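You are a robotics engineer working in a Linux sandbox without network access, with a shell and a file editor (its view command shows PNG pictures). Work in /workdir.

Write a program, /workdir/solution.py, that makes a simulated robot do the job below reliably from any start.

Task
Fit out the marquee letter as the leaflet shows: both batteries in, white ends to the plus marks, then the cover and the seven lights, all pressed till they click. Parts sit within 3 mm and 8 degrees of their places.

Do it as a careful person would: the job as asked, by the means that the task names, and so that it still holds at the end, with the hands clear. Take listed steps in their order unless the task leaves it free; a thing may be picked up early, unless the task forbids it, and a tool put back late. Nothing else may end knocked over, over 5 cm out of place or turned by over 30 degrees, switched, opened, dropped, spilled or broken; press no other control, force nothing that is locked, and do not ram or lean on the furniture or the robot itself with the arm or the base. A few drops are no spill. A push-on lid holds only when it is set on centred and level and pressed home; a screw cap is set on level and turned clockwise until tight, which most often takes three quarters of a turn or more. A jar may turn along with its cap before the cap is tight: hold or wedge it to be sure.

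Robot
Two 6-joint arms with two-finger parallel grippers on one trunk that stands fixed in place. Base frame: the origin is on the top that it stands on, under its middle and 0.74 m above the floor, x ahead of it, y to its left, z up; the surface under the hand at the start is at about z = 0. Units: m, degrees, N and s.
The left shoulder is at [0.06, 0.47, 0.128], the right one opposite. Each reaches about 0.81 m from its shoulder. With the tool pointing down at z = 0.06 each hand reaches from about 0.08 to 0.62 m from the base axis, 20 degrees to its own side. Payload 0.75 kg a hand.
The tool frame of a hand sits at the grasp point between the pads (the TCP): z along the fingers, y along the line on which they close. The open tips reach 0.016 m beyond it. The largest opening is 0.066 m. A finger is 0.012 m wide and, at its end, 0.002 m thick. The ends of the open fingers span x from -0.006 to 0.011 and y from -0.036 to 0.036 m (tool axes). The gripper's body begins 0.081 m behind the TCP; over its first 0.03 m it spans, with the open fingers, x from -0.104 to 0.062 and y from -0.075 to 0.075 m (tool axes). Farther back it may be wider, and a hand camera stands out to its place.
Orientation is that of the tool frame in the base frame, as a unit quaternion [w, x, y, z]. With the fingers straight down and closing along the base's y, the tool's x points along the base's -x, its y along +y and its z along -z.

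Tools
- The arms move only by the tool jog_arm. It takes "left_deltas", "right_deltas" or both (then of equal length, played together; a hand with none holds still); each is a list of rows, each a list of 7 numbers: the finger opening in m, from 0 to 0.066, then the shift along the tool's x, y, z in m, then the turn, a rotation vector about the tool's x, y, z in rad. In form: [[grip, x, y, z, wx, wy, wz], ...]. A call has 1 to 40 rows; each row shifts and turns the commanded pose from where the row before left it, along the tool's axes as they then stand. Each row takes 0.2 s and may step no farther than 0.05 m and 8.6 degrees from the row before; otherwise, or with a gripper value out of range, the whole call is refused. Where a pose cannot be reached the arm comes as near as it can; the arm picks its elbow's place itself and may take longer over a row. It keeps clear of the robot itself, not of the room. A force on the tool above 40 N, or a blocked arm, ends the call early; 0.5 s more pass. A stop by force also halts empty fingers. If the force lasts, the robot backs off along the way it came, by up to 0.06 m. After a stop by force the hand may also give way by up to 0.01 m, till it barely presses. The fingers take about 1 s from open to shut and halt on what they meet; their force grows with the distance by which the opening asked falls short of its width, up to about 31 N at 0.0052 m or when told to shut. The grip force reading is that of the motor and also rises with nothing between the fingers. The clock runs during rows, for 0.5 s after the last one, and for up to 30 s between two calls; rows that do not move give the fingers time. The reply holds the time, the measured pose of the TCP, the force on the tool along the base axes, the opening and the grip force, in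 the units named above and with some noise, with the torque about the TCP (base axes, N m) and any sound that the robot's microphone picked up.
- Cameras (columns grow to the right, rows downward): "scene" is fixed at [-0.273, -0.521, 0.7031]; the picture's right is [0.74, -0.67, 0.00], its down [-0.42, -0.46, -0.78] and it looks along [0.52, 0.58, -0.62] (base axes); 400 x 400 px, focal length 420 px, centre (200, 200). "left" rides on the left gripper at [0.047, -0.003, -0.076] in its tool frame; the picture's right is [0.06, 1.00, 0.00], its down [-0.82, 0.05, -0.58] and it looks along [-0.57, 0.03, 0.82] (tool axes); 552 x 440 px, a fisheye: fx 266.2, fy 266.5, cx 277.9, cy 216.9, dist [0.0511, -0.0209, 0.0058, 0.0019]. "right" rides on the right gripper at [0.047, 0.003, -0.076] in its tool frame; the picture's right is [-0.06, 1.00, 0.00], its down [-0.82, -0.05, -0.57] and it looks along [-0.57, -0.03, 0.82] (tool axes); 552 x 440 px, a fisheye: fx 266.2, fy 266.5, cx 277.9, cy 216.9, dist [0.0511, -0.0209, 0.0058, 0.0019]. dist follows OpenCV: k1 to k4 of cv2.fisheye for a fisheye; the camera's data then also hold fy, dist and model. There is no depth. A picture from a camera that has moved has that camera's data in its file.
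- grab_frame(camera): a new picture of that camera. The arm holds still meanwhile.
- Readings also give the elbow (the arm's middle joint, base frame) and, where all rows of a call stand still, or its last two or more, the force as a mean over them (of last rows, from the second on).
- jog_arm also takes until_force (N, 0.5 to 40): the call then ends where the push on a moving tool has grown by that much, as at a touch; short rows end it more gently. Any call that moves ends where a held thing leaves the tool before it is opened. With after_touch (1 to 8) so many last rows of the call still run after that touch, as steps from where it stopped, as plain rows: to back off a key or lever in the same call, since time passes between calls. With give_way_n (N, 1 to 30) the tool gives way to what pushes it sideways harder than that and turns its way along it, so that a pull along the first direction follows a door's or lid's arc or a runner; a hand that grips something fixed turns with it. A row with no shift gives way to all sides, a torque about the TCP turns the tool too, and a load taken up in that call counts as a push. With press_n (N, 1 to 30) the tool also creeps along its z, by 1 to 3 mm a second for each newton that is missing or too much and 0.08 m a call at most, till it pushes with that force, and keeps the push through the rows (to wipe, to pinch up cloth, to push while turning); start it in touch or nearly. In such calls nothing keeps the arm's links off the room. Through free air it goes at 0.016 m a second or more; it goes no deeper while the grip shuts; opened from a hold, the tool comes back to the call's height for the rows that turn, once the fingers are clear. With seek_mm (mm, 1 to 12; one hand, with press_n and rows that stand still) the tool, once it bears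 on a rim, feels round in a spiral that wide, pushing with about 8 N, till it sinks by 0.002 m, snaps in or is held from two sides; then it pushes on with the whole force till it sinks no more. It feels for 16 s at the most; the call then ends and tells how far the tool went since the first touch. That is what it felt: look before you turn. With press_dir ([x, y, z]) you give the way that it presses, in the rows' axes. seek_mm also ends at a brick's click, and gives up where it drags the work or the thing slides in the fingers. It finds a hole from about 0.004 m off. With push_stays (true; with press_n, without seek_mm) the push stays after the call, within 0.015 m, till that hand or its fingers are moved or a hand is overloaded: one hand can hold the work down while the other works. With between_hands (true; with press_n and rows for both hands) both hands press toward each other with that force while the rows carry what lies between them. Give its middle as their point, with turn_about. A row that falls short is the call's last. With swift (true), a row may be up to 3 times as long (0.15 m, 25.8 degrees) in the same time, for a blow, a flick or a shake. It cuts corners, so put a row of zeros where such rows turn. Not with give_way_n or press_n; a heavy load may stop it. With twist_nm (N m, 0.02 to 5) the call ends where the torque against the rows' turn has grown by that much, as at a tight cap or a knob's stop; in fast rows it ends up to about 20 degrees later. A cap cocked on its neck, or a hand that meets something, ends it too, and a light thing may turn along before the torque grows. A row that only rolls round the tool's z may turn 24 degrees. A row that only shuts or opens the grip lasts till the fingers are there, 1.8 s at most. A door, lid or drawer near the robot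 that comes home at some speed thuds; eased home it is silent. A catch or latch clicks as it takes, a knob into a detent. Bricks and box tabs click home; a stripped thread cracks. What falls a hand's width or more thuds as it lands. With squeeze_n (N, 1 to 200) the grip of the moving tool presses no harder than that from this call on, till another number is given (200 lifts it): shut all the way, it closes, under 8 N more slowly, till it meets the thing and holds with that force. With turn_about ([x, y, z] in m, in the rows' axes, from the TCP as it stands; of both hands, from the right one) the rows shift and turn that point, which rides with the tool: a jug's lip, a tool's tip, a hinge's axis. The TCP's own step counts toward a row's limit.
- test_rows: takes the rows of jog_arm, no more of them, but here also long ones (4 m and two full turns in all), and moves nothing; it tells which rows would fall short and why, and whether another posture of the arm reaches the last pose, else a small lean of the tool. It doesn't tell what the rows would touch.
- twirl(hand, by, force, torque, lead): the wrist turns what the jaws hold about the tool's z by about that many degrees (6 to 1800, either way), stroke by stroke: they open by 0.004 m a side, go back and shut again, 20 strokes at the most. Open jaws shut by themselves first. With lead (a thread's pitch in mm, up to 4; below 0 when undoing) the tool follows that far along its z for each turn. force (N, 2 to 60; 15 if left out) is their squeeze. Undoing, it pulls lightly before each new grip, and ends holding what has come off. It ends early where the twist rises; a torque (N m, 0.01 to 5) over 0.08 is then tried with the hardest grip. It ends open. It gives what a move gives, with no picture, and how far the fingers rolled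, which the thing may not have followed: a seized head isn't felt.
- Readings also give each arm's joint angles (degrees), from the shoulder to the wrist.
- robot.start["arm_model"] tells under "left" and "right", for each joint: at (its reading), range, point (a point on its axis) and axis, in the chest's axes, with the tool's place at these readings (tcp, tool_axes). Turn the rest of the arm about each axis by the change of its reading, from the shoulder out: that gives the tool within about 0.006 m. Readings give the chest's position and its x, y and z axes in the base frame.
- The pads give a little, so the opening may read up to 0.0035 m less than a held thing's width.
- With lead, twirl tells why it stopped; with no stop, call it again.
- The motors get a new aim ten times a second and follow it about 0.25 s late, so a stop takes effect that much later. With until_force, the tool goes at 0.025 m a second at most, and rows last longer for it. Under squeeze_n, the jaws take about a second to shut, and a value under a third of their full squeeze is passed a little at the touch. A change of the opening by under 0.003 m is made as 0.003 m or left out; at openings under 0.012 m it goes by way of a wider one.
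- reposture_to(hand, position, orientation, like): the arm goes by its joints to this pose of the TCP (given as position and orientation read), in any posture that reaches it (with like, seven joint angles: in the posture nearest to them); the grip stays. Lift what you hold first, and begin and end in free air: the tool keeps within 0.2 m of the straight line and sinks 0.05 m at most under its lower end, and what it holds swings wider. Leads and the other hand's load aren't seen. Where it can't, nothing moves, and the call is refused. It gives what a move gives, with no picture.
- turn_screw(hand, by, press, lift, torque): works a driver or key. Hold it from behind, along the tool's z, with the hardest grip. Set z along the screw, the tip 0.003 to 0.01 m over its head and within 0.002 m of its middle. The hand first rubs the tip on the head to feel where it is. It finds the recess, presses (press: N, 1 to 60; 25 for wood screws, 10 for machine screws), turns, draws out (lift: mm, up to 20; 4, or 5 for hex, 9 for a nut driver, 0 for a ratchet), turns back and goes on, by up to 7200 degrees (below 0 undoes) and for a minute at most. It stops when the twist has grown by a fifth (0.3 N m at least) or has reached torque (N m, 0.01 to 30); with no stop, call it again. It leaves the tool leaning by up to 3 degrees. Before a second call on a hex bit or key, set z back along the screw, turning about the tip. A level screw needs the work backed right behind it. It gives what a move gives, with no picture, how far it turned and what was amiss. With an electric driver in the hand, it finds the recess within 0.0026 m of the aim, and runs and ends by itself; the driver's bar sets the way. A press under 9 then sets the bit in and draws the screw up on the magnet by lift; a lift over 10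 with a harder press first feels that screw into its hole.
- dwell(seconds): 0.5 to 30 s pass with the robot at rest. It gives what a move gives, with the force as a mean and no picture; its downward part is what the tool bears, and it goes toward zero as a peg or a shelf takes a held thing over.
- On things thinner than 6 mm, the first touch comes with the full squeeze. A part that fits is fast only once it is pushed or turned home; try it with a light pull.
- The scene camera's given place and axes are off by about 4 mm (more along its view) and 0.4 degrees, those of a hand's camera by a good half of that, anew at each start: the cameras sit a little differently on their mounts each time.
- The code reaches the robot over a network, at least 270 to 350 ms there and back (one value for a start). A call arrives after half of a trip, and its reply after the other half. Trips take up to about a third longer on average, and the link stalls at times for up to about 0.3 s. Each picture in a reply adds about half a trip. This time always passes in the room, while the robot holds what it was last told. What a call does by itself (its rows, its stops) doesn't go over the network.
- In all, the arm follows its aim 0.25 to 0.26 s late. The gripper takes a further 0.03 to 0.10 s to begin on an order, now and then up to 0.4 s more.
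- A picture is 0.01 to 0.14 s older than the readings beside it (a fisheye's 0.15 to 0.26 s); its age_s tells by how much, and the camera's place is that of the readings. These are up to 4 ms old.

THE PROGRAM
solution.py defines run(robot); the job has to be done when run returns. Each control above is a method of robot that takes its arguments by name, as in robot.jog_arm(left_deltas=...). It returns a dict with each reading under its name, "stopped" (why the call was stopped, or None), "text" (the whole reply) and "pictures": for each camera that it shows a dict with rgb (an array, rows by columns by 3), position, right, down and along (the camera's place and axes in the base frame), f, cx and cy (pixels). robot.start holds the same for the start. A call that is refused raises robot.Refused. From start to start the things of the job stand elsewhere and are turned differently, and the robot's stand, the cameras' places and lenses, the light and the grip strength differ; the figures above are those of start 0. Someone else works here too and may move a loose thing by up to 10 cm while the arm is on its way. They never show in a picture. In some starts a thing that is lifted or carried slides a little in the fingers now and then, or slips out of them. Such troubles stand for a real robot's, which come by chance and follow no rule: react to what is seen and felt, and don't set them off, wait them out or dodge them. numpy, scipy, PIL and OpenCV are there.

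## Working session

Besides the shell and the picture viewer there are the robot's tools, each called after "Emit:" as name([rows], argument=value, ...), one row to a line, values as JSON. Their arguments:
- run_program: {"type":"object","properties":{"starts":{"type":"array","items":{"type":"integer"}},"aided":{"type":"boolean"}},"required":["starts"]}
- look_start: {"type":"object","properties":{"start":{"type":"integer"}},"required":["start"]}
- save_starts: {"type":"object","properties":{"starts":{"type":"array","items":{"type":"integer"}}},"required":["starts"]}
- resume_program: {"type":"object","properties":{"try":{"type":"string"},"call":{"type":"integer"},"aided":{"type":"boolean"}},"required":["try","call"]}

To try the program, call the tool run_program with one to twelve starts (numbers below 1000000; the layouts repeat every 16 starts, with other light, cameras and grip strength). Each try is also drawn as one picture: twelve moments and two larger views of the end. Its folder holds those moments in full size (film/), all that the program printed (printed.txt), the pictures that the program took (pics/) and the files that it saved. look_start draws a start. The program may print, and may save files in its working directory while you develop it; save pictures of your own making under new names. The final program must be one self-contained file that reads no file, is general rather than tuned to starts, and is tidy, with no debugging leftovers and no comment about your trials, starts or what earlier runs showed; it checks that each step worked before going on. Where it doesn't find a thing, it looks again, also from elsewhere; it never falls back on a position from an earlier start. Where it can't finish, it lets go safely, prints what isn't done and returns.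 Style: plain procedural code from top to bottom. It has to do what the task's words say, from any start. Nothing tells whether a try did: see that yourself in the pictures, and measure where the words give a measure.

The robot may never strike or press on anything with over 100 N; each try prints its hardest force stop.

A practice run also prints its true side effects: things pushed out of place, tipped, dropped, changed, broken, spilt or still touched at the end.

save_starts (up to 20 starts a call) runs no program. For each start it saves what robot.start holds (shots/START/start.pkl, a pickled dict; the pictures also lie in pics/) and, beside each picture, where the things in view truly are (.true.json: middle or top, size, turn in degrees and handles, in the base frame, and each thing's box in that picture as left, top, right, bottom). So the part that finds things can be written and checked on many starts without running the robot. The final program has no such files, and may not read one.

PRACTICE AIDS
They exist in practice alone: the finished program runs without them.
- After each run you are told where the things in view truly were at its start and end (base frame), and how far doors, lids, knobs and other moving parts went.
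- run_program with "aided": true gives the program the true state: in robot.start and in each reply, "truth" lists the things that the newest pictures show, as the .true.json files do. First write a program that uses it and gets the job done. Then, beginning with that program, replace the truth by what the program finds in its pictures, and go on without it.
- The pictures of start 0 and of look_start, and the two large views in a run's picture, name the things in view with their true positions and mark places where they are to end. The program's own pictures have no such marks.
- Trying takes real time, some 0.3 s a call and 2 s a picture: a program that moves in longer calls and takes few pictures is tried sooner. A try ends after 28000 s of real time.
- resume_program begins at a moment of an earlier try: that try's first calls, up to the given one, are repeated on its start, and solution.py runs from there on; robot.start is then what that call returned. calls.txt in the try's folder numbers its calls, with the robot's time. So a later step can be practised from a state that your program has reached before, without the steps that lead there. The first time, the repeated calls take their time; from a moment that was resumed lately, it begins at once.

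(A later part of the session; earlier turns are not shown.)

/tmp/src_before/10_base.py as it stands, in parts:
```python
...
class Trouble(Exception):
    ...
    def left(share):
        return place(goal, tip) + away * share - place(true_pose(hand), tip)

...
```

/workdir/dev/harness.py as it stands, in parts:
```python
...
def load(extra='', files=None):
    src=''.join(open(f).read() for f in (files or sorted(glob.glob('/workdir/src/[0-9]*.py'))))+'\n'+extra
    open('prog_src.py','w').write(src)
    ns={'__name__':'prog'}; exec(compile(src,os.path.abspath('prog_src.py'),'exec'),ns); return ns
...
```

Emit:
run_program(starts=[140,141,142,143,144,145,146,147,148,149,150,151])

```text
start 140: the program ran to its end; ended at 1083 s after 571 calls; force stops 0; side effects: none; picture: runs/054_start140/film.png
truly, at the start (base frame, m): purple battery middle [0.139, 0.218, 0.018], turned -10.0 degrees; purple battery middle [0.088, -0.089, 0.007], turned 62.0 degrees; battery cover middle [0.331, 0.153, 0.021], turned 89.0 degrees; yellow globe light middle [0.283, -0.278, 0.02], turned -60.0 degrees; yellow globe light middle [0.314, -0.126, 0.02], turned -2.0 degrees; yellow globe light middle [0.07, -0.188, 0.009], turned 125.0 degrees; yellow globe light middle [0.11, -0.269, 0.019], turned -138.0 degrees; green globe light middle [0.227, -0.294, 0.02], turned -80.0 degrees; green globe light middle [0.186, -0.123, 0.02], turned 28.0 degrees; blue globe light middle [0.287, -0.222, 0.02], turned -58.0 degrees; marquee leaflet middle [0.523, 0.054, 0.133], turned -88.0 degrees; red marquee letter middle [0.242, 0.0, 0.034], turned -90.0 degrees; marquee work board middle [0.243, 0.0, 0.012], turned -90.0 degrees
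truly, at the end (base frame, m): battery cover middle [0.161, 0.0, 0.06], turned 90.0 degrees; yellow globe light middle [0.217, 0.054, 0.055], turned -93.0 degrees; yellow globe light middle [0.217, -0.053, 0.056], turned -103.0 degrees; yellow globe light middle [0.337, -0.052, 0.055], turned -107.0 degrees; yellow globe light middle [0.337, 0.053, 0.055], turned -91.0 degrees; green globe light middle [0.277, 0.053, 0.057], turned -125.0 degrees; green globe light middle [0.277, -0.053, 0.055], turned 135.0 degrees; blue globe light middle [0.277, 0.0, 0.055], turned -106.0 degrees
the fingers missed the battery
all parts are fitted

start 141: the program ran to its end; ended at 975 s after 516 calls; force stops 0; side effects: none; picture: runs/054_start141/film.png
truly, at the start (base frame, m): purple battery middle [0.169, 0.28, 0.018], turned -27.0 degrees; purple battery middle [0.218, 0.235, 0.022], turned -90.0 degrees; battery cover middle [0.333, 0.234, 0.021], turned -5.0 degrees; yellow globe light middle [0.185, -0.1, 0.032], turned -90.0 degrees; yellow globe light middle [0.307, -0.095, 0.02], turned 14.0 degrees; yellow globe light middle [0.053, -0.158, 0.009], turned -78.0 degrees; yellow globe light middle [0.126, -0.225, 0.02], turned 150.0 degrees; green globe light middle [0.326, -0.187, 0.02], turned -100.0 degrees; green globe light middle [0.085, -0.1, 0.009], turned -124.0 degrees; blue globe light middle [0.344, -0.068, 0.02], turned 151.0 degrees; red marquee letter middle [0.242, 0.05, 0.034], turned -90.0 degrees; marquee work board middle [0.243, 0.05, 0.012], turned -90.0 degrees; marquee leaflet middle [0.509, -0.022, 0.133], turned -93.0 degrees
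truly, at the end (base frame, m): battery cover middle [0.16, 0.049, 0.06], turned -90.0 degrees; yellow globe light middle [0.336, 0.103, 0.055], turned -169.0 degrees; yellow globe light middle [0.337, -0.003, 0.055], turned -152.0 degrees; yellow globe light middle [0.216, 0.102, 0.056], turned 40.0 degrees; yellow globe light middle [0.217, -0.004, 0.056], turned -114.0 degrees; green globe light middle [0.276, -0.003, 0.056], turned -156.0 degrees; green globe light middle [0.276, 0.103, 0.055], turned -72.0 degrees; blue globe light middle [0.276, 0.05, 0.055], turned -154.0 degrees
all parts are fitted

start 142: the program ran to its end; ended at 886 s after 457 calls; force stops 0; side effects: none; picture: runs/054_start142/film.png
truly, at the start (base frame, m): purple battery middle [0.173, 0.235, 0.022], turned -90.0 degrees; purple battery middle [0.12, 0.282, 0.018], turned -4.0 degrees; battery cover middle [0.327, 0.255, 0.021], turned -114.0 degrees; yellow globe light middle [0.095, -0.052, 0.009], turned 160.0 degrees; yellow globe light middle [0.298, -0.119, 0.02], turned 43.0 degrees; yellow globe light middle [0.152, -0.187, 0.02], turned -157.0 degrees; yellow globe light middle [0.148, -0.284, 0.009], turned -75.0 degrees; green globe light middle [0.306, -0.168, 0.02], turned 114.0 degrees; green globe light middle [0.261, -0.198, 0.02], turned -82.0 degrees; blue globe light middle [0.257, -0.07, 0.02], turned 48.0 degrees; marquee leaflet middle [0.506, 0.072, 0.133], turned -91.0 degrees; red marquee letter middle [0.242, 0.05, 0.034], turned -90.0 degrees; marquee work board middle [0.243, 0.05, 0.012], turned -90.0 degrees
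truly, at the end (base frame, m): battery cover middle [0.16, 0.049, 0.06], turned -90.0 degrees; yellow globe light middle [0.336, -0.004, 0.056], turned 0.0 degrees; yellow globe light middle [0.336, 0.103, 0.055], turned -134.0 degrees; yellow globe light middle [0.216, -0.004, 0.055], turned -114.0 degrees; yellow globe light middle [0.216, 0.102, 0.055], turned -117.0 degrees; green globe light middle [0.276, -0.004, 0.055], turned -96.0 degrees; green globe light middle [0.277, 0.103, 0.055], turned -76.0 degrees; blue globe light middle [0.277, 0.049, 0.055], turned 148.0 degrees
all parts are fitted

start 143: the program ran to its end; ended at 1007 s after 534 calls; force stops 0; side effects: none; picture: runs/054_start143/film.png
truly, at the start (base frame, m): purple battery middle [0.22, 0.279, 0.018], turned -46.0 degrees; purple battery middle [0.305, 0.294, 0.018], turned 84.0 degrees; battery cover middle [0.398, 0.235, 0.021], turned -90.0 degrees; yellow globe light middle [0.421, -0.203, 0.02], turned -110.0 degrees; yellow globe light middle [0.414, -0.09, 0.02], turned -110.0 degrees; yellow globe light middle [0.249, -0.145, 0.02], turned -109.0 degrees; yellow globe light middle [0.206, -0.298, 0.009], turned -165.0 degrees; green globe light middle [0.151, -0.094, 0.009], turned 3.0 degrees; green globe light middle [0.38, -0.178, 0.02], turned 122.0 degrees; blue globe light middle [0.32, -0.07, 0.02], turned 31.0 degrees; red marquee letter middle [0.342, 0.05, 0.034], turned -90.0 degrees; marquee work board middle [0.343, 0.05, 0.012], turned -90.0 degrees; marquee leaflet middle [0.604, 0.121, 0.133], turned -89.0 degrees
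truly, at the end (base frame, m): battery cover middle [0.259, 0.05, 0.06], turned -90.0 degrees; yellow globe light middle [0.435, -0.003, 0.056], turned -115.0 degrees; yellow globe light middle [0.315, -0.003, 0.055], turned -125.0 degrees; yellow globe light middle [0.315, 0.103, 0.055], turned -103.0 degrees; yellow globe light middle [0.435, 0.103, 0.055], turned -164.0 degrees; green globe light middle [0.375, -0.003, 0.055], turned 106.0 degrees; green globe light middle [0.375, 0.103, 0.055], turned -125.0 degrees; blue globe light middle [0.375, 0.05, 0.055], turned -126.0 degrees
all parts are fitted

start 144: the program ran to its end; ended at 846 s after 454 calls; force stops 0; side effects: none; picture: runs/054_start144/film.png
truly, at the start (base frame, m): purple battery middle [0.223, 0.185, 0.022], turned -90.0 degrees; purple battery middle [0.247, 0.244, 0.018], turned 170.0 degrees; battery cover middle [0.332, 0.213, 0.021], turned 61.0 degrees; yellow globe light middle [0.169, -0.155, 0.02], turned 167.0 degrees; yellow globe light middle [0.345, -0.12, 0.02], turned 72.0 degrees; yellow globe light middle [0.14, -0.206, 0.009], turned 127.0 degrees; yellow globe light middle [0.138, -0.28, 0.009], turned -144.0 degrees; green globe light middle [0.321, -0.223, 0.02], turned -3.0 degrees; green globe light middle [0.344, -0.291, 0.02], turned -33.0 degrees; blue globe light middle [0.279, -0.167, 0.032], turned -90.0 degrees; red marquee letter middle [0.292, 0.0, 0.034], turned -90.0 degrees; marquee work board middle [0.293, 0.0, 0.012], turned -90.0 degrees; marquee leaflet middle [0.555, 0.008, 0.133], turned -89.0 degrees
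truly, at the end (base frame, m): battery cover middle [0.209, 0.001, 0.06], turned 90.0 degrees; yellow globe light middle [0.265, 0.053, 0.056], turned -75.0 degrees; yellow globe light middle [0.385, -0.053, 0.055], turned -114.0 degrees; yellow globe light middle [0.266, -0.053, 0.055], turned -124.0 degrees; yellow globe light middle [0.386, 0.054, 0.055], turned 166.0 degrees; green globe light middle [0.325, -0.053, 0.055], turned -83.0 degrees; green globe light middle [0.325, 0.053, 0.055], turned -115.0 degrees; blue globe light middle [0.325, 0.001, 0.055], turned -20.0 degrees
all parts are fitted

start 145: the program ran to its end; ended at 853 s after 461 calls; force stops 0; side effects: none; picture: runs/054_start145/film.png
truly, at the start (base frame, m): purple battery middle [0.288, 0.248, 0.018], turned 97.0 degrees; purple battery middle [0.287, 0.13, 0.018], turned -113.0 degrees; battery cover middle [0.358, 0.214, 0.021], turned 39.0 degrees; yellow globe light middle [0.315, -0.26, 0.02], turned 83.0 degrees; yellow globe light middle [0.319, -0.17, 0.02], turned -136.0 degrees; yellow globe light middle [0.235, -0.218, 0.032], turned -90.0 degrees; yellow globe light middle [0.132, -0.29, 0.009], turned 171.0 degrees; green globe light middle [0.367, -0.273, 0.02], turned 116.0 degrees; green globe light middle [0.182, -0.174, 0.02], turned 71.0 degrees; blue globe light middle [0.38, -0.124, 0.02], turned 46.0 degrees; red marquee letter middle [0.292, 0.0, 0.034], turned -90.0 degrees; marquee work board middle [0.293, 0.0, 0.012], turned -90.0 degrees; marquee leaflet middle [0.575, -0.085, 0.133], turned -93.0 degrees
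truly, at the end (base frame, m): battery cover middle [0.21, 0.0, 0.06], turned -90.0 degrees; yellow globe light middle [0.266, 0.053, 0.055], turned -106.0 degrees; yellow globe light middle [0.267, -0.052, 0.055], turned -86.0 degrees; yellow globe light middle [0.387, 0.054, 0.055], turned -163.0 degrees; yellow globe light middle [0.387, -0.052, 0.055], turned -175.0 degrees; green globe light middle [0.327, -0.053, 0.055], turned -115.0 degrees; green globe light middle [0.326, 0.054, 0.055], turned -95.0 degrees; blue globe light middle [0.326, 0.0, 0.055], turned -75.0 degrees
all parts are fitted

start 146: the program ran to its end; ended at 1217 s after 597 calls; force stops 0; side effects: none; picture: runs/054_start146/film.png
truly, at the start (base frame, m): purple battery middle [0.188, 0.187, 0.007], turned -100.0 degrees; purple battery middle [0.337, 0.087, 0.018], turned 68.0 degrees; battery cover middle [0.412, 0.108, 0.021], turned 31.0 degrees; yellow globe light middle [0.243, -0.151, 0.02], turned -86.0 degrees; yellow globe light middle [0.329, -0.251, 0.032], turned -90.0 degrees; yellow globe light middle [0.254, -0.253, 0.02], turned 142.0 degrees; yellow globe light middle [0.176, -0.298, 0.009], turned -141.0 degrees; green globe light middle [0.201, -0.179, 0.015], turned 164.0 degrees; green globe light middle [0.231, -0.227, 0.02], turned 7.0 degrees; blue globe light middle [0.366, -0.209, 0.02], turned 149.0 degrees; red marquee letter middle [0.342, -0.05, 0.034], turned -90.0 degrees; marquee work board middle [0.343, -0.05, 0.012], turned -90.0 degrees; marquee leaflet middle [0.617, -0.023, 0.133], turned -94.0 degrees
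truly, at the end (base frame, m): battery cover middle [0.26, -0.049, 0.06], turned 90.0 degrees; yellow globe light middle [0.317, -0.102, 0.055], turned -27.0 degrees; yellow globe light middle [0.437, 0.003, 0.055], turned 1.0 degrees; yellow globe light middle [0.436, -0.103, 0.055], turned -135.0 degrees; yellow globe light middle [0.317, 0.003, 0.055], turned -31.0 degrees; green globe light middle [0.376, -0.102, 0.056], turned -94.0 degrees; green globe light middle [0.377, 0.004, 0.056], turned -114.0 degrees; blue globe light middle [0.376, -0.049, 0.055], turned -116.0 degrees
the battery did not stay where it was laid
the green light did not stay where it was laid
no yellow light could be gripped where it lay
all parts are fitted

start 147: the program ran to its end; ended at 1001 s after 546 calls; force stops 0; side effects: none; picture: runs/054_start147/film.png
truly, at the start (base frame, m): purple battery middle [0.16, 0.246, 0.018], turned -112.0 degrees; purple battery middle [0.215, 0.218, 0.018], turned -157.0 degrees; battery cover middle [0.36, 0.192, 0.021], turned 158.0 degrees; yellow globe light middle [0.205, -0.187, 0.02], turned -139.0 degrees; yellow globe light middle [0.344, -0.223, 0.02], turned -107.0 degrees; yellow globe light middle [0.201, -0.227, 0.02], turned -17.0 degrees; yellow globe light middle [0.132, -0.256, 0.009], turned -168.0 degrees; green globe light middle [0.277, -0.287, 0.02], turned -66.0 degrees; green globe light middle [0.279, -0.235, 0.032], turned -90.0 degrees; blue globe light middle [0.278, -0.122, 0.02], turned 34.0 degrees; red marquee letter middle [0.292, 0.0, 0.034], turned -90.0 degrees; marquee work board middle [0.293, 0.0, 0.012], turned -90.0 degrees; marquee leaflet middle [0.556, 0.073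, 0.133], turned -89.0 degrees
truly, at the end (base frame, m): battery cover middle [0.21, 0.0, 0.06], turned 90.0 degrees; yellow globe light middle [0.266, -0.053, 0.056], turned -73.0 degrees; yellow globe light middle [0.386, -0.054, 0.055], turned -85.0 degrees; yellow globe light middle [0.386, 0.052, 0.055], turned -115.0 degrees; yellow globe light middle [0.267, 0.052, 0.055], turned -154.0 degrees; green globe light middle [0.326, -0.054, 0.055], turned -125.0 degrees; green globe light middle [0.327, 0.052, 0.055], turned -150.0 degrees; blue globe light middle [0.326, -0.001, 0.055], turned -135.0 degrees
all parts are fitted

start 148: the program ran to its end; ended at 1103 s after 568 calls; force stops 0; side effects: none; picture: runs/054_start148/film.png
truly, at the start (base frame, m): purple battery middle [0.152, 0.274, 0.018], turned -166.0 degrees; purple battery middle [0.212, 0.281, 0.018], turned -80.0 degrees; battery cover middle [0.324, 0.207, 0.021], turned -16.0 degrees; yellow globe light middle [0.174, -0.074, 0.02], turned -101.0 degrees; yellow globe light middle [0.349, -0.089, 0.02], turned -91.0 degrees; yellow globe light middle [0.185, -0.168, 0.032], turned -90.0 degrees; yellow globe light middle [0.167, -0.277, 0.009], turned -68.0 degrees; green globe light middle [0.263, -0.188, 0.021], turned -160.0 degrees; green globe light middle [0.305, -0.261, 0.012], turned -53.0 degrees; blue globe light middle [0.308, -0.137, 0.02], turned -35.0 degrees; marquee leaflet middle [0.513, 0.049, 0.133], turned -92.0 degrees; red marquee letter middle [0.242, 0.05, 0.034], turned -90.0 degrees; marquee work board middle [0.243, 0.05, 0.012], turned -90.0 degrees
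truly, at the end (base frame, m): battery cover middle [0.161, 0.05, 0.06], turned -90.0 degrees; yellow globe light middle [0.217, -0.003, 0.055], turned -114.0 degrees; yellow globe light middle [0.337, -0.002, 0.055], turned -134.0 degrees; yellow globe light middle [0.337, 0.104, 0.055], turned -17.0 degrees; yellow globe light middle [0.217, 0.104, 0.055], turned -116.0 degrees; green globe light middle [0.277, 0.104, 0.055], turned 106.0 degrees; green globe light middle [0.277, -0.003, 0.055], turned 145.0 degrees; blue globe light middle [0.277, 0.051, 0.055], turned -106.0 degrees
the green light is not where it was seen
all parts are fitted

start 149: the program ran to its end; ended at 850 s after 448 calls; force stops 0; side effects: none; picture: runs/054_start149/film.png
truly, at the start (base frame, m): purple battery middle [0.078, 0.177, 0.007], turned 90.0 degrees; purple battery middle [0.251, 0.192, 0.018], turned 43.0 degrees; battery cover middle [0.369, 0.112, 0.021], turned -136.0 degrees; yellow globe light middle [0.235, -0.2, 0.032], turned -90.0 degrees; yellow globe light middle [0.305, -0.168, 0.02], turned -155.0 degrees; yellow globe light middle [0.139, -0.237, 0.009], turned -178.0 degrees; yellow globe light middle [0.212, -0.401, 0.009], turned -32.0 degrees; green globe light middle [0.265, -0.335, 0.02], turned 95.0 degrees; green globe light middle [0.184, -0.22, 0.02], turned -91.0 degrees; blue globe light middle [0.374, -0.196, 0.02], turned -38.0 degrees; red marquee letter middle [0.292, -0.05, 0.034], turned -90.0 degrees; marquee work board middle [0.293, -0.05, 0.012], turned -90.0 degrees; marquee leaflet middle [0.57, -0.014, 0.133], turned -86.0 degrees
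truly, at the end (base frame, m): battery cover middle [0.21, -0.05, 0.06], turned 89.0 degrees; yellow globe light middle [0.386, 0.002, 0.055], turned -3.0 degrees; yellow globe light middle [0.385, -0.104, 0.055], turned -86.0 degrees; yellow globe light middle [0.266, -0.103, 0.055], turned -25.0 degrees; yellow globe light middle [0.266, 0.003, 0.055], turned 23.0 degrees; green globe light middle [0.326, 0.002, 0.055], turned -117.0 degrees; green globe light middle [0.326, -0.103, 0.055], turned -86.0 degrees; blue globe light middle [0.326, -0.051, 0.056], turned -76.0 degrees
all parts are fitted

start 150: the program ran to its end; ended at 889 s after 476 calls; force stops 0; side effects: none; picture: runs/054_start150/film.png
truly, at the start (base frame, m): purple battery middle [0.11, 0.243, 0.007], turned 38.0 degrees; purple battery middle [0.233, 0.199, 0.018], turned -145.0 degrees; battery cover middle [0.386, 0.12, 0.021], turned -58.0 degrees; yellow globe light middle [0.235, -0.2, 0.032], turned -90.0 degrees; yellow globe light middle [0.344, -0.257, 0.02], turned -2.0 degrees; yellow globe light middle [0.198, -0.231, 0.02], turned 73.0 degrees; yellow globe light middle [0.222, -0.398, 0.009], turned -124.0 degrees; green globe light middle [0.235, -0.234, 0.032], turned -90.0 degrees; green globe light middle [0.265, -0.379, 0.009], turned -139.0 degrees; blue globe light middle [0.377, -0.179, 0.02], turned 51.0 degrees; red marquee letter middle [0.292, -0.05, 0.034], turned -90.0 degrees; marquee work board middle [0.293, -0.05, 0.012], turned -90.0 degrees
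truly, at the end (base frame, m): battery cover middle [0.21, -0.051, 0.06], turned -90.0 degrees; yellow globe light middle [0.386, 0.004, 0.055], turned -155.0 degrees; yellow globe light middle [0.266, -0.103, 0.055], turned 86.0 degrees; yellow globe light middle [0.386, -0.102, 0.055], turned -83.0 degrees; yellow globe light middle [0.266, 0.003, 0.055], turned -157.0 degrees; green globe light middle [0.326, 0.003, 0.055], turned -158.0 degrees; green globe light middle [0.326, -0.103, 0.055], turned 159.0 degrees; blue globe light middle [0.326, -0.05, 0.055], turned -132.0 degrees
all parts are fitted

start 151: the program ran to its end; ended at 1069 s after 523 calls; force stops 0; side effects: none; picture: runs/054_start151/film.png
truly, at the start (base frame, m): purple battery middle [0.11, 0.18, 0.018], turned -124.0 degrees; purple battery middle [0.224, 0.171, 0.018], turned 3.0 degrees; battery cover middle [0.317, 0.142, 0.021], turned -78.0 degrees; yellow globe light middle [0.113, -0.192, 0.02], turned -123.0 degrees; yellow globe light middle [0.3, -0.275, 0.02], turned -94.0 degrees; yellow globe light middle [0.136, -0.272, 0.02], turned -156.0 degrees; yellow globe light middle [0.197, -0.395, 0.009], turned -74.0 degrees; green globe light middle [0.278, -0.322, 0.02], turned 3.0 degrees; green globe light middle [0.184, -0.172, 0.02], turned 24.0 degrees; blue globe light middle [0.32, -0.168, 0.02], turned 84.0 degrees; red marquee letter middle [0.242, -0.05, 0.034], turned -90.0 degrees; marquee work board middle [0.243, -0.05, 0.012], turned -90.0 degrees; marquee leaflet middle [0.501, 0.003, 0.133], turned -90.0 degrees
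truly, at the end (base frame, m): battery cover middle [0.16, -0.051, 0.06], turned -90.0 degrees; yellow globe light middle [0.216, 0.002, 0.056], turned -153.0 degrees; yellow globe light middle [0.336, -0.103, 0.056], turned -85.0 degrees; yellow globe light middle [0.336, 0.003, 0.055], turned -165.0 degrees; yellow globe light middle [0.217, -0.104, 0.055], turned 75.0 degrees; green globe light middle [0.276, 0.003, 0.055], turned -148.0 degrees; green globe light middle [0.277, -0.104, 0.056], turned 126.0 degrees; blue globe light middle [0.276, -0.05, 0.055], turned -155.0 degrees
all parts are fitted
```

```bash
cd /workdir; ls runs/054_start140/pics | head -5; cat > /tmp/bat.py <<'E'
import sys,glob,json,cv2,numpy as np
C={0:(.21,0),1:(.21,0),2:(.26,-.05),3:(.21,0),4:(.16,.05),5:(.21,-.05),6:(.21,-.05),7:(.16,-.05),11:(.16,0),12:(.16,0),13:(.16,.05),14:(.16,.05),15:(.26,.05)}
import pickle
def centre(s):
    if s%16 in C: return C[s%16]
    for r in glob.glob('/workdir/runs/032_start*'):
        if int(r.split('start')[1])%16==s%16:
            L=pickle.load(open(r+'/state.pkl','rb'))['letter']; return round((L[0,3]-.082-.01)/.05)*.05+.01,round(L[1,3]/.05)*.05
ims=[]
for d in sorted(d for p in sys.argv[1:] for d in glob.glob('/workdir/runs/%s_*'%p)):
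    s=int(d.split('start')[1]); cx,cy=centre(s); g=np.linspace(.055,-.055,220); best=None
    P=np.stack(np.meshgrid(cx+g,cy+g,[.053],indexing='ij'),-1)[:,:,0]
    for f in sorted(glob.glob(d+'/pics/*left.png')+glob.glob(d+'/pics/*right.png')):
        j=json.load(open(f[:-4]+'.json')); R=np.array([j['right'],j['down'],j['along']]); L=(P-j['position'])@R.T
        r=np.hypot(L[...,0],L[...,1])+1e-9; a=np.arctan2(r,L[...,2]); k=a*np.polyval(np.r_[j['dist'][::-1],1],a*a)/r
        im=cv2.remap(cv2.imread(f),(L[...,0]*k*j['f']+j['cx']).astype('f4'),(L[...,1]*k*j['fy']+j['cy']).astype('f4'),cv2.INTER_CUBIC)
        h=cv2.cvtColor(im,cv2.COLOR_BGR2HSV); m=(h[...,0]>127)&(h[...,0]<151)&(h[...,1]>80)&(h[...,2]>30)
        rows=m[40:180,40:180].sum(1)>25; n=len(np.flatnonzero(np.diff(np.r_[0,rows,0])>0))
        sc=(n==2)*(m[40:180,40:180].sum() if rows.sum()<75 else 0)
        if best is None or sc>best[0]: best=sc,im
    im=np.ascontiguousarray((255*(best[1]/255.)**.8).astype('u1')); cv2.putText(im,str(s),(3,14),0,.5,(0,255,255),1); ims.append(im)
while len(ims)%4: ims.append(0*ims[0])
cv2.imwrite('/workdir/v/a.png',np.vstack([np.hstack(ims[i:i+4]) for i in range(0,len(ims),4)]))
E
python /tmp/bat.py 054
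```

```text
000_left.json
000_left.png
000_right.json
000_right.png
000_scene.json
```

View /workdir/v/a.png

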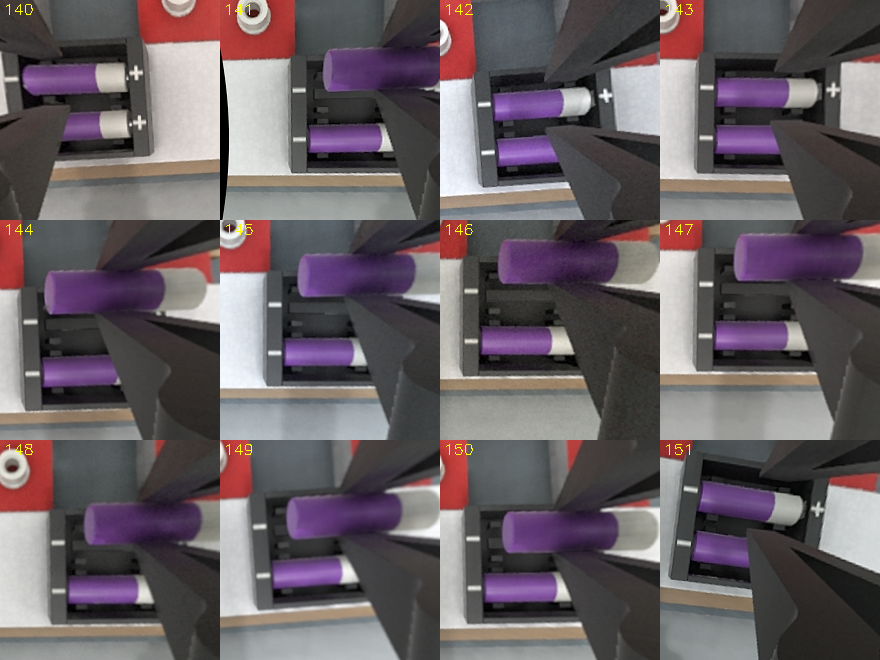

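View /workdir/runs/054_start140/film.png

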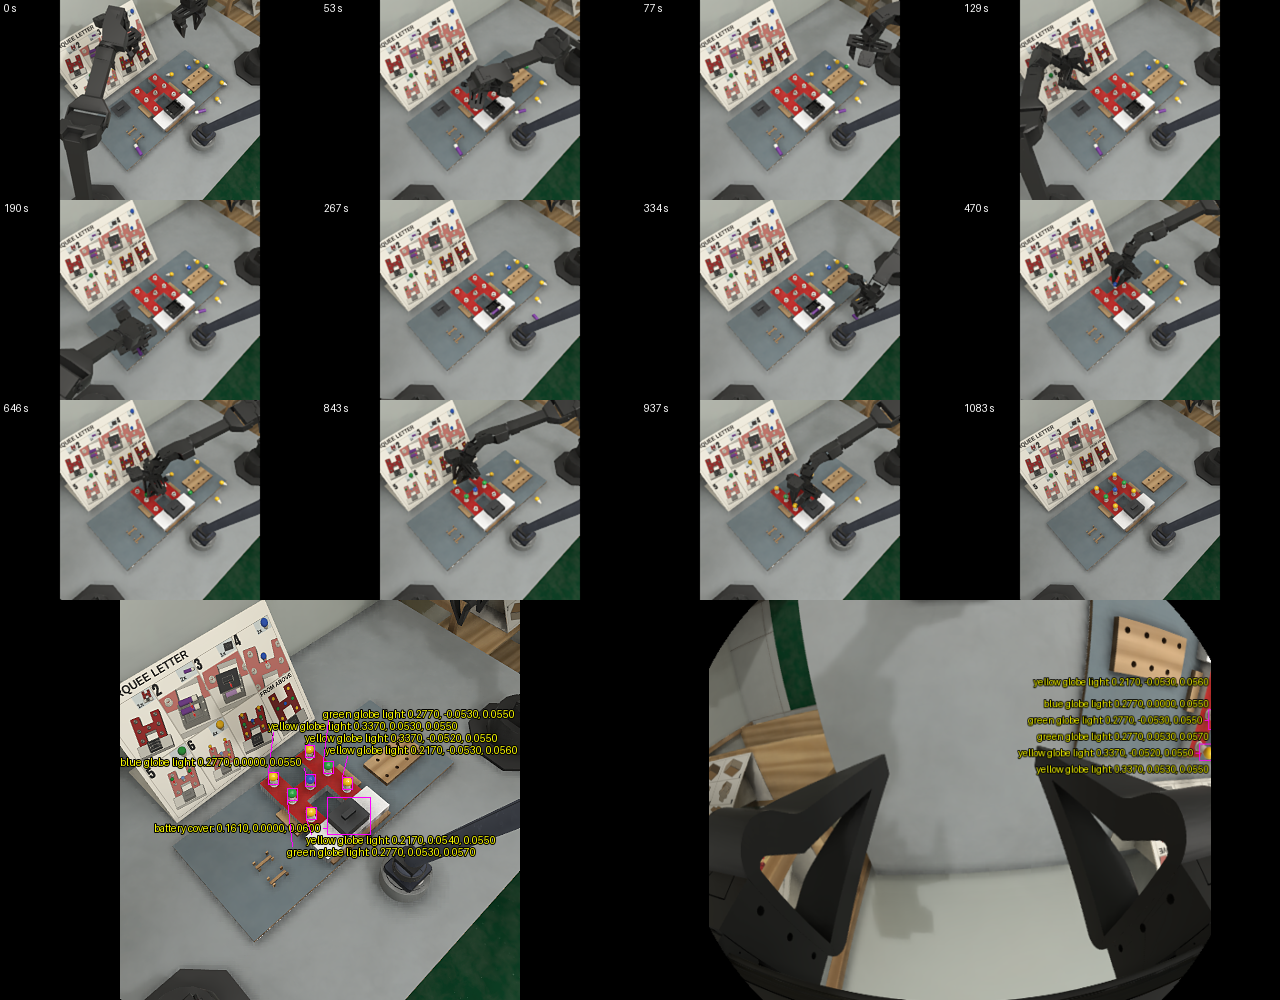

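Emit:
run_program(starts=[152,153,154,155,156,157,158,159,160,161,162,163])

```text
start 152: the program ran to its end; ended at 799 s after 427 calls; force stops 0; side effects: none; picture: runs/055_start152/film.png
truly, at the start (base frame, m): purple battery middle [0.147, 0.288, 0.018], turned -118.0 degrees; purple battery middle [0.218, 0.235, 0.022], turned -90.0 degrees; battery cover middle [0.299, 0.256, 0.021], turned 22.0 degrees; yellow globe light middle [0.146, -0.105, 0.02], turned 134.0 degrees; yellow globe light middle [0.308, -0.142, 0.02], turned 61.0 degrees; yellow globe light middle [0.081, -0.167, 0.009], turned -147.0 degrees; yellow globe light middle [0.097, -0.22, 0.012], turned -135.0 degrees; green globe light middle [0.292, -0.292, 0.009], turned -131.0 degrees; green globe light middle [0.314, -0.202, 0.02], turned 59.0 degrees; blue globe light middle [0.292, -0.082, 0.02], turned 180.0 degrees; red marquee letter middle [0.242, 0.05, 0.034], turned -90.0 degrees; marquee leaflet middle [0.514, -0.034, 0.133], turned -94.0 degrees; marquee work board middle [0.243, 0.05, 0.012], turned -90.0 degrees
truly, at the end (base frame, m): battery cover middle [0.16, 0.05, 0.06], turned -90.0 degrees; yellow globe light middle [0.217, -0.002, 0.056], turned -66.0 degrees; yellow globe light middle [0.336, 0.104, 0.055], turned -103.0 degrees; yellow globe light middle [0.216, 0.103, 0.055], turned -94.0 degrees; yellow globe light middle [0.337, -0.002, 0.055], turned -115.0 degrees; green globe light middle [0.276, -0.002, 0.056], turned -126.0 degrees; green globe light middle [0.276, 0.104, 0.055], turned -94.0 degrees; blue globe light middle [0.276, 0.051, 0.056], turned 125.0 degrees
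all parts are fitted

start 153: the program ran to its end; ended at 989 s after 517 calls; force stops 0; side effects: none; picture: runs/055_start153/film.png
truly, at the start (base frame, m): purple battery middle [0.223, 0.285, 0.022], turned -90.0 degrees; purple battery middle [0.282, 0.337, 0.018], turned 11.0 degrees; battery cover middle [0.328, 0.242, 0.021], turned -171.0 degrees; yellow globe light middle [0.308, -0.138, 0.02], turned -56.0 degrees; yellow globe light middle [0.314, -0.04, 0.02], turned -106.0 degrees; yellow globe light middle [0.126, -0.11, 0.009], turned -138.0 degrees; yellow globe light middle [0.221, -0.282, 0.009], turned 117.0 degrees; green globe light middle [0.188, -0.073, 0.02], turned 149.0 degrees; green globe light middle [0.302, -0.171, 0.02], turned 161.0 degrees; blue globe light middle [0.392, -0.054, 0.02], turned -128.0 degrees; red marquee letter middle [0.292, 0.1, 0.034], turned -90.0 degrees; marquee work board middle [0.293, 0.1, 0.012], turned -90.0 degrees; marquee leaflet middle [0.581, 0.145, 0.133], turned -91.0 degrees
truly, at the end (base frame, m): battery cover middle [0.209, 0.1, 0.06], turned 90.0 degrees; yellow globe light middle [0.265, 0.048, 0.055], turned -155.0 degrees; yellow globe light middle [0.385, 0.047, 0.056], turned -86.0 degrees; yellow globe light middle [0.265, 0.153, 0.055], turned -92.0 degrees; yellow globe light middle [0.385, 0.153, 0.056], turned -165.0 degrees; green globe light middle [0.325, 0.153, 0.055], turned -126.0 degrees; green globe light middle [0.326, 0.047, 0.055], turned -114.0 degrees; blue globe light middle [0.325, 0.101, 0.056], turned 83.0 degrees; red marquee letter middle [0.291, 0.1, 0.034], turned -90.0 degrees
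all parts are fitted

start 154: the program ran to its end; ended at 814 s after 435 calls; force stops 0; side effects: none; picture: runs/055_start154/film.png
truly, at the start (base frame, m): purple battery middle [0.222, 0.248, 0.018], turned -111.0 degrees; purple battery middle [0.286, 0.214, 0.018], turned -72.0 degrees; battery cover middle [0.375, 0.216, 0.021], turned -101.0 degrees; yellow globe light middle [0.141, -0.103, 0.009], turned -63.0 degrees; yellow globe light middle [0.389, -0.218, 0.02], turned -1.0 degrees; yellow globe light middle [0.178, -0.194, 0.02], turned 130.0 degrees; yellow globe light middle [0.132, -0.247, 0.009], turned -145.0 degrees; green globe light middle [0.336, -0.24, 0.02], turned 17.0 degrees; green globe light middle [0.324, -0.295, 0.02], turned 135.0 degrees; blue globe light middle [0.382, -0.163, 0.02], turned 80.0 degrees; red marquee letter middle [0.292, 0.0, 0.034], turned -90.0 degrees; marquee work board middle [0.293, 0.0, 0.012], turned -90.0 degrees; marquee leaflet middle [0.56, -0.083, 0.133], turned -87.0 degrees
truly, at the end (base frame, m): battery cover middle [0.21, 0.001, 0.06], turned -90.0 degrees; yellow globe light middle [0.386, 0.053, 0.055], turned 104.0 degrees; yellow globe light middle [0.266, 0.054, 0.055], turned -127.0 degrees; yellow globe light middle [0.385, -0.053, 0.055], turned -99.0 degrees; yellow globe light middle [0.265, -0.053, 0.056], turned 34.0 degrees; green globe light middle [0.326, 0.053, 0.055], turned -105.0 degrees; green globe light middle [0.325, -0.053, 0.055], turned -155.0 degrees; blue globe light middle [0.326, 0.001, 0.055], turned -135.0 degrees
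all parts are fitted

start 155: the program ran to its end; ended at 1005 s after 529 calls; force stops 0; side effects: none; picture: runs/055_start155/film.png
truly, at the start (base frame, m): purple battery middle [0.173, 0.185, 0.022], turned -90.0 degrees; purple battery middle [0.233, 0.211, 0.018], turned -50.0 degrees; battery cover middle [0.331, 0.174, 0.021], turned 66.0 degrees; yellow globe light middle [0.121, -0.15, 0.02], turned 135.0 degrees; yellow globe light middle [0.273, -0.153, 0.02], turned -69.0 degrees; yellow globe light middle [0.132, -0.217, 0.02], turned -178.0 degrees; yellow globe light middle [0.19, -0.353, 0.009], turned -79.0 degrees; green globe light middle [0.302, -0.237, 0.02], turned -88.0 degrees; green globe light middle [0.294, -0.354, 0.009], turned 53.0 degrees; blue globe light middle [0.328, -0.127, 0.02], turned 68.0 degrees; red marquee letter middle [0.242, 0.0, 0.034], turned -90.0 degrees; marquee work board middle [0.243, 0.0, 0.012], turned -90.0 degrees; marquee leaflet middle [0.516, 0.06, 0.133], turned -92.0 degrees
truly, at the end (base frame, m): battery cover middle [0.16, 0.0, 0.06], turned 90.0 degrees; yellow globe light middle [0.335, -0.054, 0.056], turned -65.0 degrees; yellow globe light middle [0.216, 0.053, 0.055], turned -98.0 degrees; yellow globe light middle [0.336, 0.052, 0.055], turned -85.0 degrees; yellow globe light middle [0.215, -0.053, 0.056], turned -108.0 degrees; green globe light middle [0.275, -0.053, 0.055], turned -82.0 degrees; green globe light middle [0.276, 0.053, 0.055], turned 86.0 degrees; blue globe light middle [0.276, 0.0, 0.055], turned -76.0 degrees
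the fingers missed the battery
the yellow light did not stay where it was laid
all parts are fitted

start 156: the program ran to its end; ended at 1087 s after 572 calls; force stops 0; side effects: none; picture: runs/055_start156/film.png
truly, at the start (base frame, m): purple battery middle [0.139, 0.218, 0.018], turned -10.0 degrees; purple battery middle [0.088, -0.089, 0.007], turned 62.0 degrees; battery cover middle [0.331, 0.153, 0.021], turned 89.0 degrees; yellow globe light middle [0.283, -0.278, 0.02], turned -60.0 degrees; yellow globe light middle [0.314, -0.127, 0.02], turned -2.0 degrees; yellow globe light middle [0.07, -0.188, 0.009], turned 125.0 degrees; yellow globe light middle [0.11, -0.269, 0.019], turned -138.0 degrees; green globe light middle [0.227, -0.294, 0.02], turned -80.0 degrees; green globe light middle [0.186, -0.123, 0.02], turned 28.0 degrees; blue globe light middle [0.287, -0.222, 0.02], turned -58.0 degrees; marquee leaflet middle [0.523, 0.054, 0.133], turned -88.0 degrees; red marquee letter middle [0.242, 0.0, 0.034], turned -90.0 degrees; marquee work board middle [0.243, 0.0, 0.012], turned -90.0 degrees
truly, at the end (base frame, m): battery cover middle [0.16, 0.0, 0.06], turned 90.0 degrees; yellow globe light middle [0.217, 0.053, 0.056], turned -100.0 degrees; yellow globe light middle [0.216, -0.052, 0.056], turned -104.0 degrees; yellow globe light middle [0.335, -0.054, 0.056], turned -106.0 degrees; yellow globe light middle [0.336, 0.052, 0.056], turned -95.0 degrees; green globe light middle [0.277, 0.053, 0.056], turned -85.0 degrees; green globe light middle [0.276, -0.053, 0.055], turned 113.0 degrees; blue globe light middle [0.276, 0.0, 0.056], turned -107.0 degrees
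the cover slipped out of the fingers
all parts are fitted

start 157: the program ran to its end; ended at 889 s after 467 calls; force stops 0; side effects: none; picture: runs/055_start157/film.png
truly, at the start (base frame, m): purple battery middle [0.169, 0.28, 0.018], turned -27.0 degrees; purple battery middle [0.218, 0.235, 0.022], turned -90.0 degrees; battery cover middle [0.333, 0.234, 0.021], turned -5.0 degrees; yellow globe light middle [0.185, -0.1, 0.032], turned -90.0 degrees; yellow globe light middle [0.307, -0.095, 0.02], turned 14.0 degrees; yellow globe light middle [0.053, -0.158, 0.009], turned -78.0 degrees; yellow globe light middle [0.126, -0.225, 0.02], turned 150.0 degrees; green globe light middle [0.326, -0.187, 0.02], turned -100.0 degrees; green globe light middle [0.085, -0.1, 0.009], turned -124.0 degrees; blue globe light middle [0.344, -0.068, 0.02], turned 151.0 degrees; marquee leaflet middle [0.509, -0.022, 0.133], turned -93.0 degrees; red marquee letter middle [0.242, 0.05, 0.034], turned -90.0 degrees; marquee work board middle [0.243, 0.05, 0.012], turned -90.0 degrees
truly, at the end (base frame, m): battery cover middle [0.16, 0.049, 0.06], turned -90.0 degrees; yellow globe light middle [0.336, 0.103, 0.055], turned -169.0 degrees; yellow globe light middle [0.337, -0.003, 0.055], turned -101.0 degrees; yellow globe light middle [0.217, 0.103, 0.055], turned 35.0 degrees; yellow globe light middle [0.217, -0.004, 0.056], turned -104.0 degrees; green globe light middle [0.276, -0.003, 0.055], turned -124.0 degrees; green globe light middle [0.276, 0.103, 0.055], turned -75.0 degrees; blue globe light middle [0.276, 0.05, 0.055], turned -154.0 degrees
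all parts are fitted

start 158: the program ran to its end; ended at 1100 s after 557 calls; force stops 0; side effects: none; picture: runs/055_start158/film.png
truly, at the start (base frame, m): purple battery middle [0.173, 0.235, 0.022], turned -90.0 degrees; purple battery middle [0.12, 0.282, 0.018], turned -4.0 degrees; battery cover middle [0.327, 0.255, 0.021], turned -114.0 degrees; yellow globe light middle [0.096, -0.052, 0.009], turned 160.0 degrees; yellow globe light middle [0.298, -0.119, 0.02], turned 43.0 degrees; yellow globe light middle [0.152, -0.187, 0.02], turned -157.0 degrees; yellow globe light middle [0.148, -0.284, 0.009], turned -75.0 degrees; green globe light middle [0.306, -0.168, 0.02], turned 114.0 degrees; green globe light middle [0.261, -0.198, 0.02], turned -82.0 degrees; blue globe light middle [0.257, -0.07, 0.02], turned 48.0 degrees; marquee leaflet middle [0.505, 0.072, 0.133], turned -91.0 degrees; red marquee letter middle [0.242, 0.05, 0.034], turned -90.0 degrees; marquee work board middle [0.243, 0.05, 0.012], turned -90.0 degrees
truly, at the end (base frame, m): battery cover middle [0.16, 0.051, 0.06], turned -90.0 degrees; yellow globe light middle [0.216, -0.002, 0.055], turned 20.0 degrees; yellow globe light middle [0.336, 0.104, 0.055], turned -123.0 degrees; yellow globe light middle [0.336, -0.002, 0.055], turned -124.0 degrees; yellow globe light middle [0.216, 0.104, 0.056], turned -114.0 degrees; green globe light middle [0.276, -0.002, 0.056], turned -68.0 degrees; green globe light middle [0.276, 0.104, 0.055], turned -66.0 degrees; blue globe light middle [0.276, 0.051, 0.055], turned 154.0 degrees
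the battery is not where it was seen
the fingers did not get round the yellow light
all parts are fitted

start 159: the program ran to its end; ended at 923 s after 489 calls; force stops 0; side effects: none; picture: runs/055_start159/film.png
truly, at the start (base frame, m): purple battery middle [0.22, 0.279, 0.018], turned -46.0 degrees; purple battery middle [0.305, 0.294, 0.018], turned 84.0 degrees; battery cover middle [0.398, 0.235, 0.021], turned -90.0 degrees; yellow globe light middle [0.422, -0.203, 0.02], turned -110.0 degrees; yellow globe light middle [0.414, -0.09, 0.02], turned -110.0 degrees; yellow globe light middle [0.249, -0.145, 0.02], turned -109.0 degrees; yellow globe light middle [0.206, -0.298, 0.009], turned -165.0 degrees; green globe light middle [0.151, -0.094, 0.009], turned 3.0 degrees; green globe light middle [0.38, -0.178, 0.02], turned 122.0 degrees; blue globe light middle [0.32, -0.07, 0.02], turned 31.0 degrees; red marquee letter middle [0.342, 0.05, 0.034], turned -90.0 degrees; marquee work board middle [0.343, 0.05, 0.012], turned -90.0 degrees; marquee leaflet middle [0.604, 0.122, 0.133], turned -89.0 degrees
truly, at the end (base frame, m): battery cover middle [0.26, 0.05, 0.06], turned -90.0 degrees; yellow globe light middle [0.316, -0.003, 0.055], turned -115.0 degrees; yellow globe light middle [0.437, -0.003, 0.055], turned -96.0 degrees; yellow globe light middle [0.316, 0.103, 0.055], turned -112.0 degrees; yellow globe light middle [0.436, 0.103, 0.055], turned -167.0 degrees; green globe light middle [0.376, -0.003, 0.055], turned 95.0 degrees; green globe light middle [0.376, 0.103, 0.056], turned -96.0 degrees; blue globe light middle [0.376, 0.05, 0.056], turned -123.0 degrees
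all parts are fitted

start 160: the program ran to its end; ended at 815 s after 437 calls; force stops 0; side effects: none; picture: runs/055_start160/film.png
truly, at the start (base frame, m): purple battery middle [0.223, 0.185, 0.022], turned -90.0 degrees; purple battery middle [0.247, 0.244, 0.018], turned 170.0 degrees; battery cover middle [0.332, 0.213, 0.021], turned 61.0 degrees; yellow globe light middle [0.169, -0.155, 0.02], turned 167.0 degrees; yellow globe light middle [0.345, -0.119, 0.02], turned 72.0 degrees; yellow globe light middle [0.14, -0.205, 0.009], turned 127.0 degrees; yellow globe light middle [0.139, -0.279, 0.009], turned -144.0 degrees; green globe light middle [0.321, -0.222, 0.02], turned -3.0 degrees; green globe light middle [0.344, -0.291, 0.02], turned -33.0 degrees; blue globe light middle [0.279, -0.167, 0.032], turned -90.0 degrees; red marquee letter middle [0.292, 0.0, 0.034], turned -90.0 degrees; marquee work board middle [0.293, 0.0, 0.012], turned -90.0 degrees; marquee leaflet middle [0.555, 0.008, 0.133], turned -89.0 degrees
truly, at the end (base frame, m): battery cover middle [0.21, 0.0, 0.06], turned 90.0 degrees; yellow globe light middle [0.266, 0.053, 0.055], turned -116.0 degrees; yellow globe light middle [0.387, -0.054, 0.056], turned -116.0 degrees; yellow globe light middle [0.267, -0.054, 0.056], turned -124.0 degrees; yellow globe light middle [0.386, 0.053, 0.055], turned 166.0 degrees; green globe light middle [0.326, -0.053, 0.055], turned -83.0 degrees; green globe light middle [0.326, 0.053, 0.055], turned -134.0 degrees; blue globe light middle [0.326, 0.0, 0.055], turned 19.0 degrees
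all parts are fitted

start 161: the program ran to its end; ended at 800 s after 428 calls; force stops 0; side effects: none; picture: runs/055_start161/film.png
truly, at the start (base frame, m): purple battery middle [0.288, 0.248, 0.018], turned 97.0 degrees; purple battery middle [0.287, 0.13, 0.018], turned -113.0 degrees; battery cover middle [0.358, 0.214, 0.021], turned 39.0 degrees; yellow globe light middle [0.315, -0.26, 0.02], turned 83.0 degrees; yellow globe light middle [0.319, -0.17, 0.02], turned -136.0 degrees; yellow globe light middle [0.235, -0.218, 0.032], turned -90.0 degrees; yellow globe light middle [0.132, -0.29, 0.009], turned 171.0 degrees; green globe light middle [0.367, -0.273, 0.02], turned 116.0 degrees; green globe light middle [0.182, -0.174, 0.02], turned 71.0 degrees; blue globe light middle [0.38, -0.124, 0.02], turned 46.0 degrees; red marquee letter middle [0.292, 0.0, 0.034], turned -90.0 degrees; marquee work board middle [0.293, 0.0, 0.012], turned -90.0 degrees; marquee leaflet middle [0.575, -0.085, 0.133], turned -93.0 degrees
truly, at the end (base frame, m): battery cover middle [0.21, 0.0, 0.06], turned -90.0 degrees; yellow globe light middle [0.266, 0.053, 0.055], turned -96.0 degrees; yellow globe light middle [0.266, -0.053, 0.055], turned -91.0 degrees; yellow globe light middle [0.386, 0.053, 0.055], turned -166.0 degrees; yellow globe light middle [0.386, -0.053, 0.055], turned -175.0 degrees; green globe light middle [0.326, -0.053, 0.055], turned -107.0 degrees; green globe light middle [0.326, 0.053, 0.055], turned -95.0 degrees; blue globe light middle [0.326, 0.0, 0.055], turned -73.0 degrees
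all parts are fitted

start 162: the program ran to its end; ended at 1023 s after 529 calls; force stops 0; side effects: none; picture: runs/055_start162/film.png
truly, at the start (base frame, m): purple battery middle [0.188, 0.187, 0.007], turned -100.0 degrees; purple battery middle [0.337, 0.087, 0.018], turned 68.0 degrees; battery cover middle [0.412, 0.108, 0.021], turned 31.0 degrees; yellow globe light middle [0.244, -0.151, 0.02], turned -86.0 degrees; yellow globe light middle [0.329, -0.251, 0.032], turned -90.0 degrees; yellow globe light middle [0.254, -0.253, 0.02], turned 142.0 degrees; yellow globe light middle [0.177, -0.298, 0.009], turned -141.0 degrees; green globe light middle [0.201, -0.178, 0.015], turned 164.0 degrees; green globe light middle [0.231, -0.227, 0.02], turned 7.0 degrees; blue globe light middle [0.366, -0.209, 0.02], turned 149.0 degrees; red marquee letter middle [0.342, -0.05, 0.034], turned -90.0 degrees; marquee work board middle [0.343, -0.05, 0.012], turned -90.0 degrees; marquee leaflet middle [0.617, -0.023, 0.133], turned -94.0 degrees
truly, at the end (base frame, m): battery cover middle [0.26, -0.05, 0.06], turned 90.0 degrees; yellow globe light middle [0.316, 0.003, 0.055], turned 16.0 degrees; yellow globe light middle [0.436, 0.002, 0.055], turned 1.0 degrees; yellow globe light middle [0.315, -0.103, 0.056], turned -117.0 degrees; yellow globe light middle [0.435, -0.103, 0.055], turned 2.0 degrees; green globe light middle [0.376, -0.103, 0.055], turned -107.0 degrees; green globe light middle [0.376, 0.003, 0.055], turned -107.0 degrees; blue globe light middle [0.376, -0.05, 0.055], turned -111.0 degrees
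the green light did not stay where it was laid
all parts are fitted

start 163: the program ran to its end; ended at 1046 s after 550 calls; force stops 0; side effects: none; picture: runs/055_start163/film.png
truly, at the start (base frame, m): purple battery middle [0.16, 0.246, 0.018], turned -112.0 degrees; purple battery middle [0.215, 0.218, 0.018], turned -157.0 degrees; battery cover middle [0.36, 0.192, 0.021], turned 158.0 degrees; yellow globe light middle [0.205, -0.187, 0.02], turned -139.0 degrees; yellow globe light middle [0.344, -0.223, 0.02], turned -107.0 degrees; yellow globe light middle [0.201, -0.227, 0.02], turned -17.0 degrees; yellow globe light middle [0.132, -0.256, 0.009], turned -168.0 degrees; green globe light middle [0.277, -0.287, 0.02], turned -66.0 degrees; green globe light middle [0.279, -0.235, 0.032], turned -90.0 degrees; blue globe light middle [0.278, -0.122, 0.02], turned 34.0 degrees; red marquee letter middle [0.292, 0.0, 0.034], turned -90.0 degrees; marquee work board middle [0.293, 0.0, 0.012], turned -90.0 degrees; marquee leaflet middle [0.556, 0.073, 0.133], turned -89.0 degrees
truly, at the end (base frame, m): battery cover middle [0.211, 0.0, 0.06], turned 90.0 degrees; yellow globe light middle [0.266, -0.054, 0.055], turned -136.0 degrees; yellow globe light middle [0.386, -0.054, 0.056], turned -89.0 degrees; yellow globe light middle [0.387, 0.053, 0.055], turned -113.0 degrees; yellow globe light middle [0.267, 0.053, 0.056], turned -103.0 degrees; green globe light middle [0.327, -0.054, 0.055], turned -136.0 degrees; green globe light middle [0.327, 0.053, 0.055], turned -150.0 degrees; blue globe light middle [0.327, -0.001, 0.055], turned -154.0 degrees
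the fingers did not get round the battery
all parts are fitted
```

```bash
cd /workdir; md5sum solution.py dev/solution_054.py runs/055_start163/solution.py; python /tmp/bat.py 055; for d in runs/054_* runs/055_*; do echo "$d: $(tr '\n' ';' < $d/printed.txt)"; done
```

```text
96fe4d8c929f1c028cb025a7347c3deb  solution.py
96fe4d8c929f1c028cb025a7347c3deb  dev/solution_054.py
96fe4d8c929f1c028cb025a7347c3deb  runs/055_start163/solution.py
runs/054_start140: the fingers missed the battery;all parts are fitted;
runs/054_start141: all parts are fitted;
runs/054_start142: all parts are fitted;
runs/054_start143: all parts are fitted;
runs/054_start144: all parts are fitted;
runs/054_start145: all parts are fitted;
runs/054_start146: the battery did not stay where it was laid;the green light did not stay where it was laid;no yellow light could be gripped where it lay;all parts are fitted;
runs/054_start147: all parts are fitted;
runs/054_start148: the green light is not where it was seen;all parts are fitted;
runs/054_start149: all parts are fitted;
runs/054_start150: all parts are fitted;
runs/054_start151: all parts are fitted;
runs/055_start152: all parts are fitted;
runs/055_start153: all parts are fitted;
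runs/055_start154: all parts are fitted;
runs/055_start155: the fingers missed the battery;the yellow light did not stay where it was laid;all parts are fitted;
runs/055_start156: the cover slipped out of the fingers;all parts are fitted;
runs/055_start157: all parts are fitted;
runs/055_start158: the battery is not where it was seen;the fingers did not get round the yellow light;all parts are fitted;
runs/055_start159: all parts are fitted;
runs/055_start160: all parts are fitted;
runs/055_start161: all parts are fitted;
runs/055_start162: the green light did not stay where it was laid;all parts are fitted;
runs/055_start163: the fingers did not get round the battery;all parts are fitted;
```

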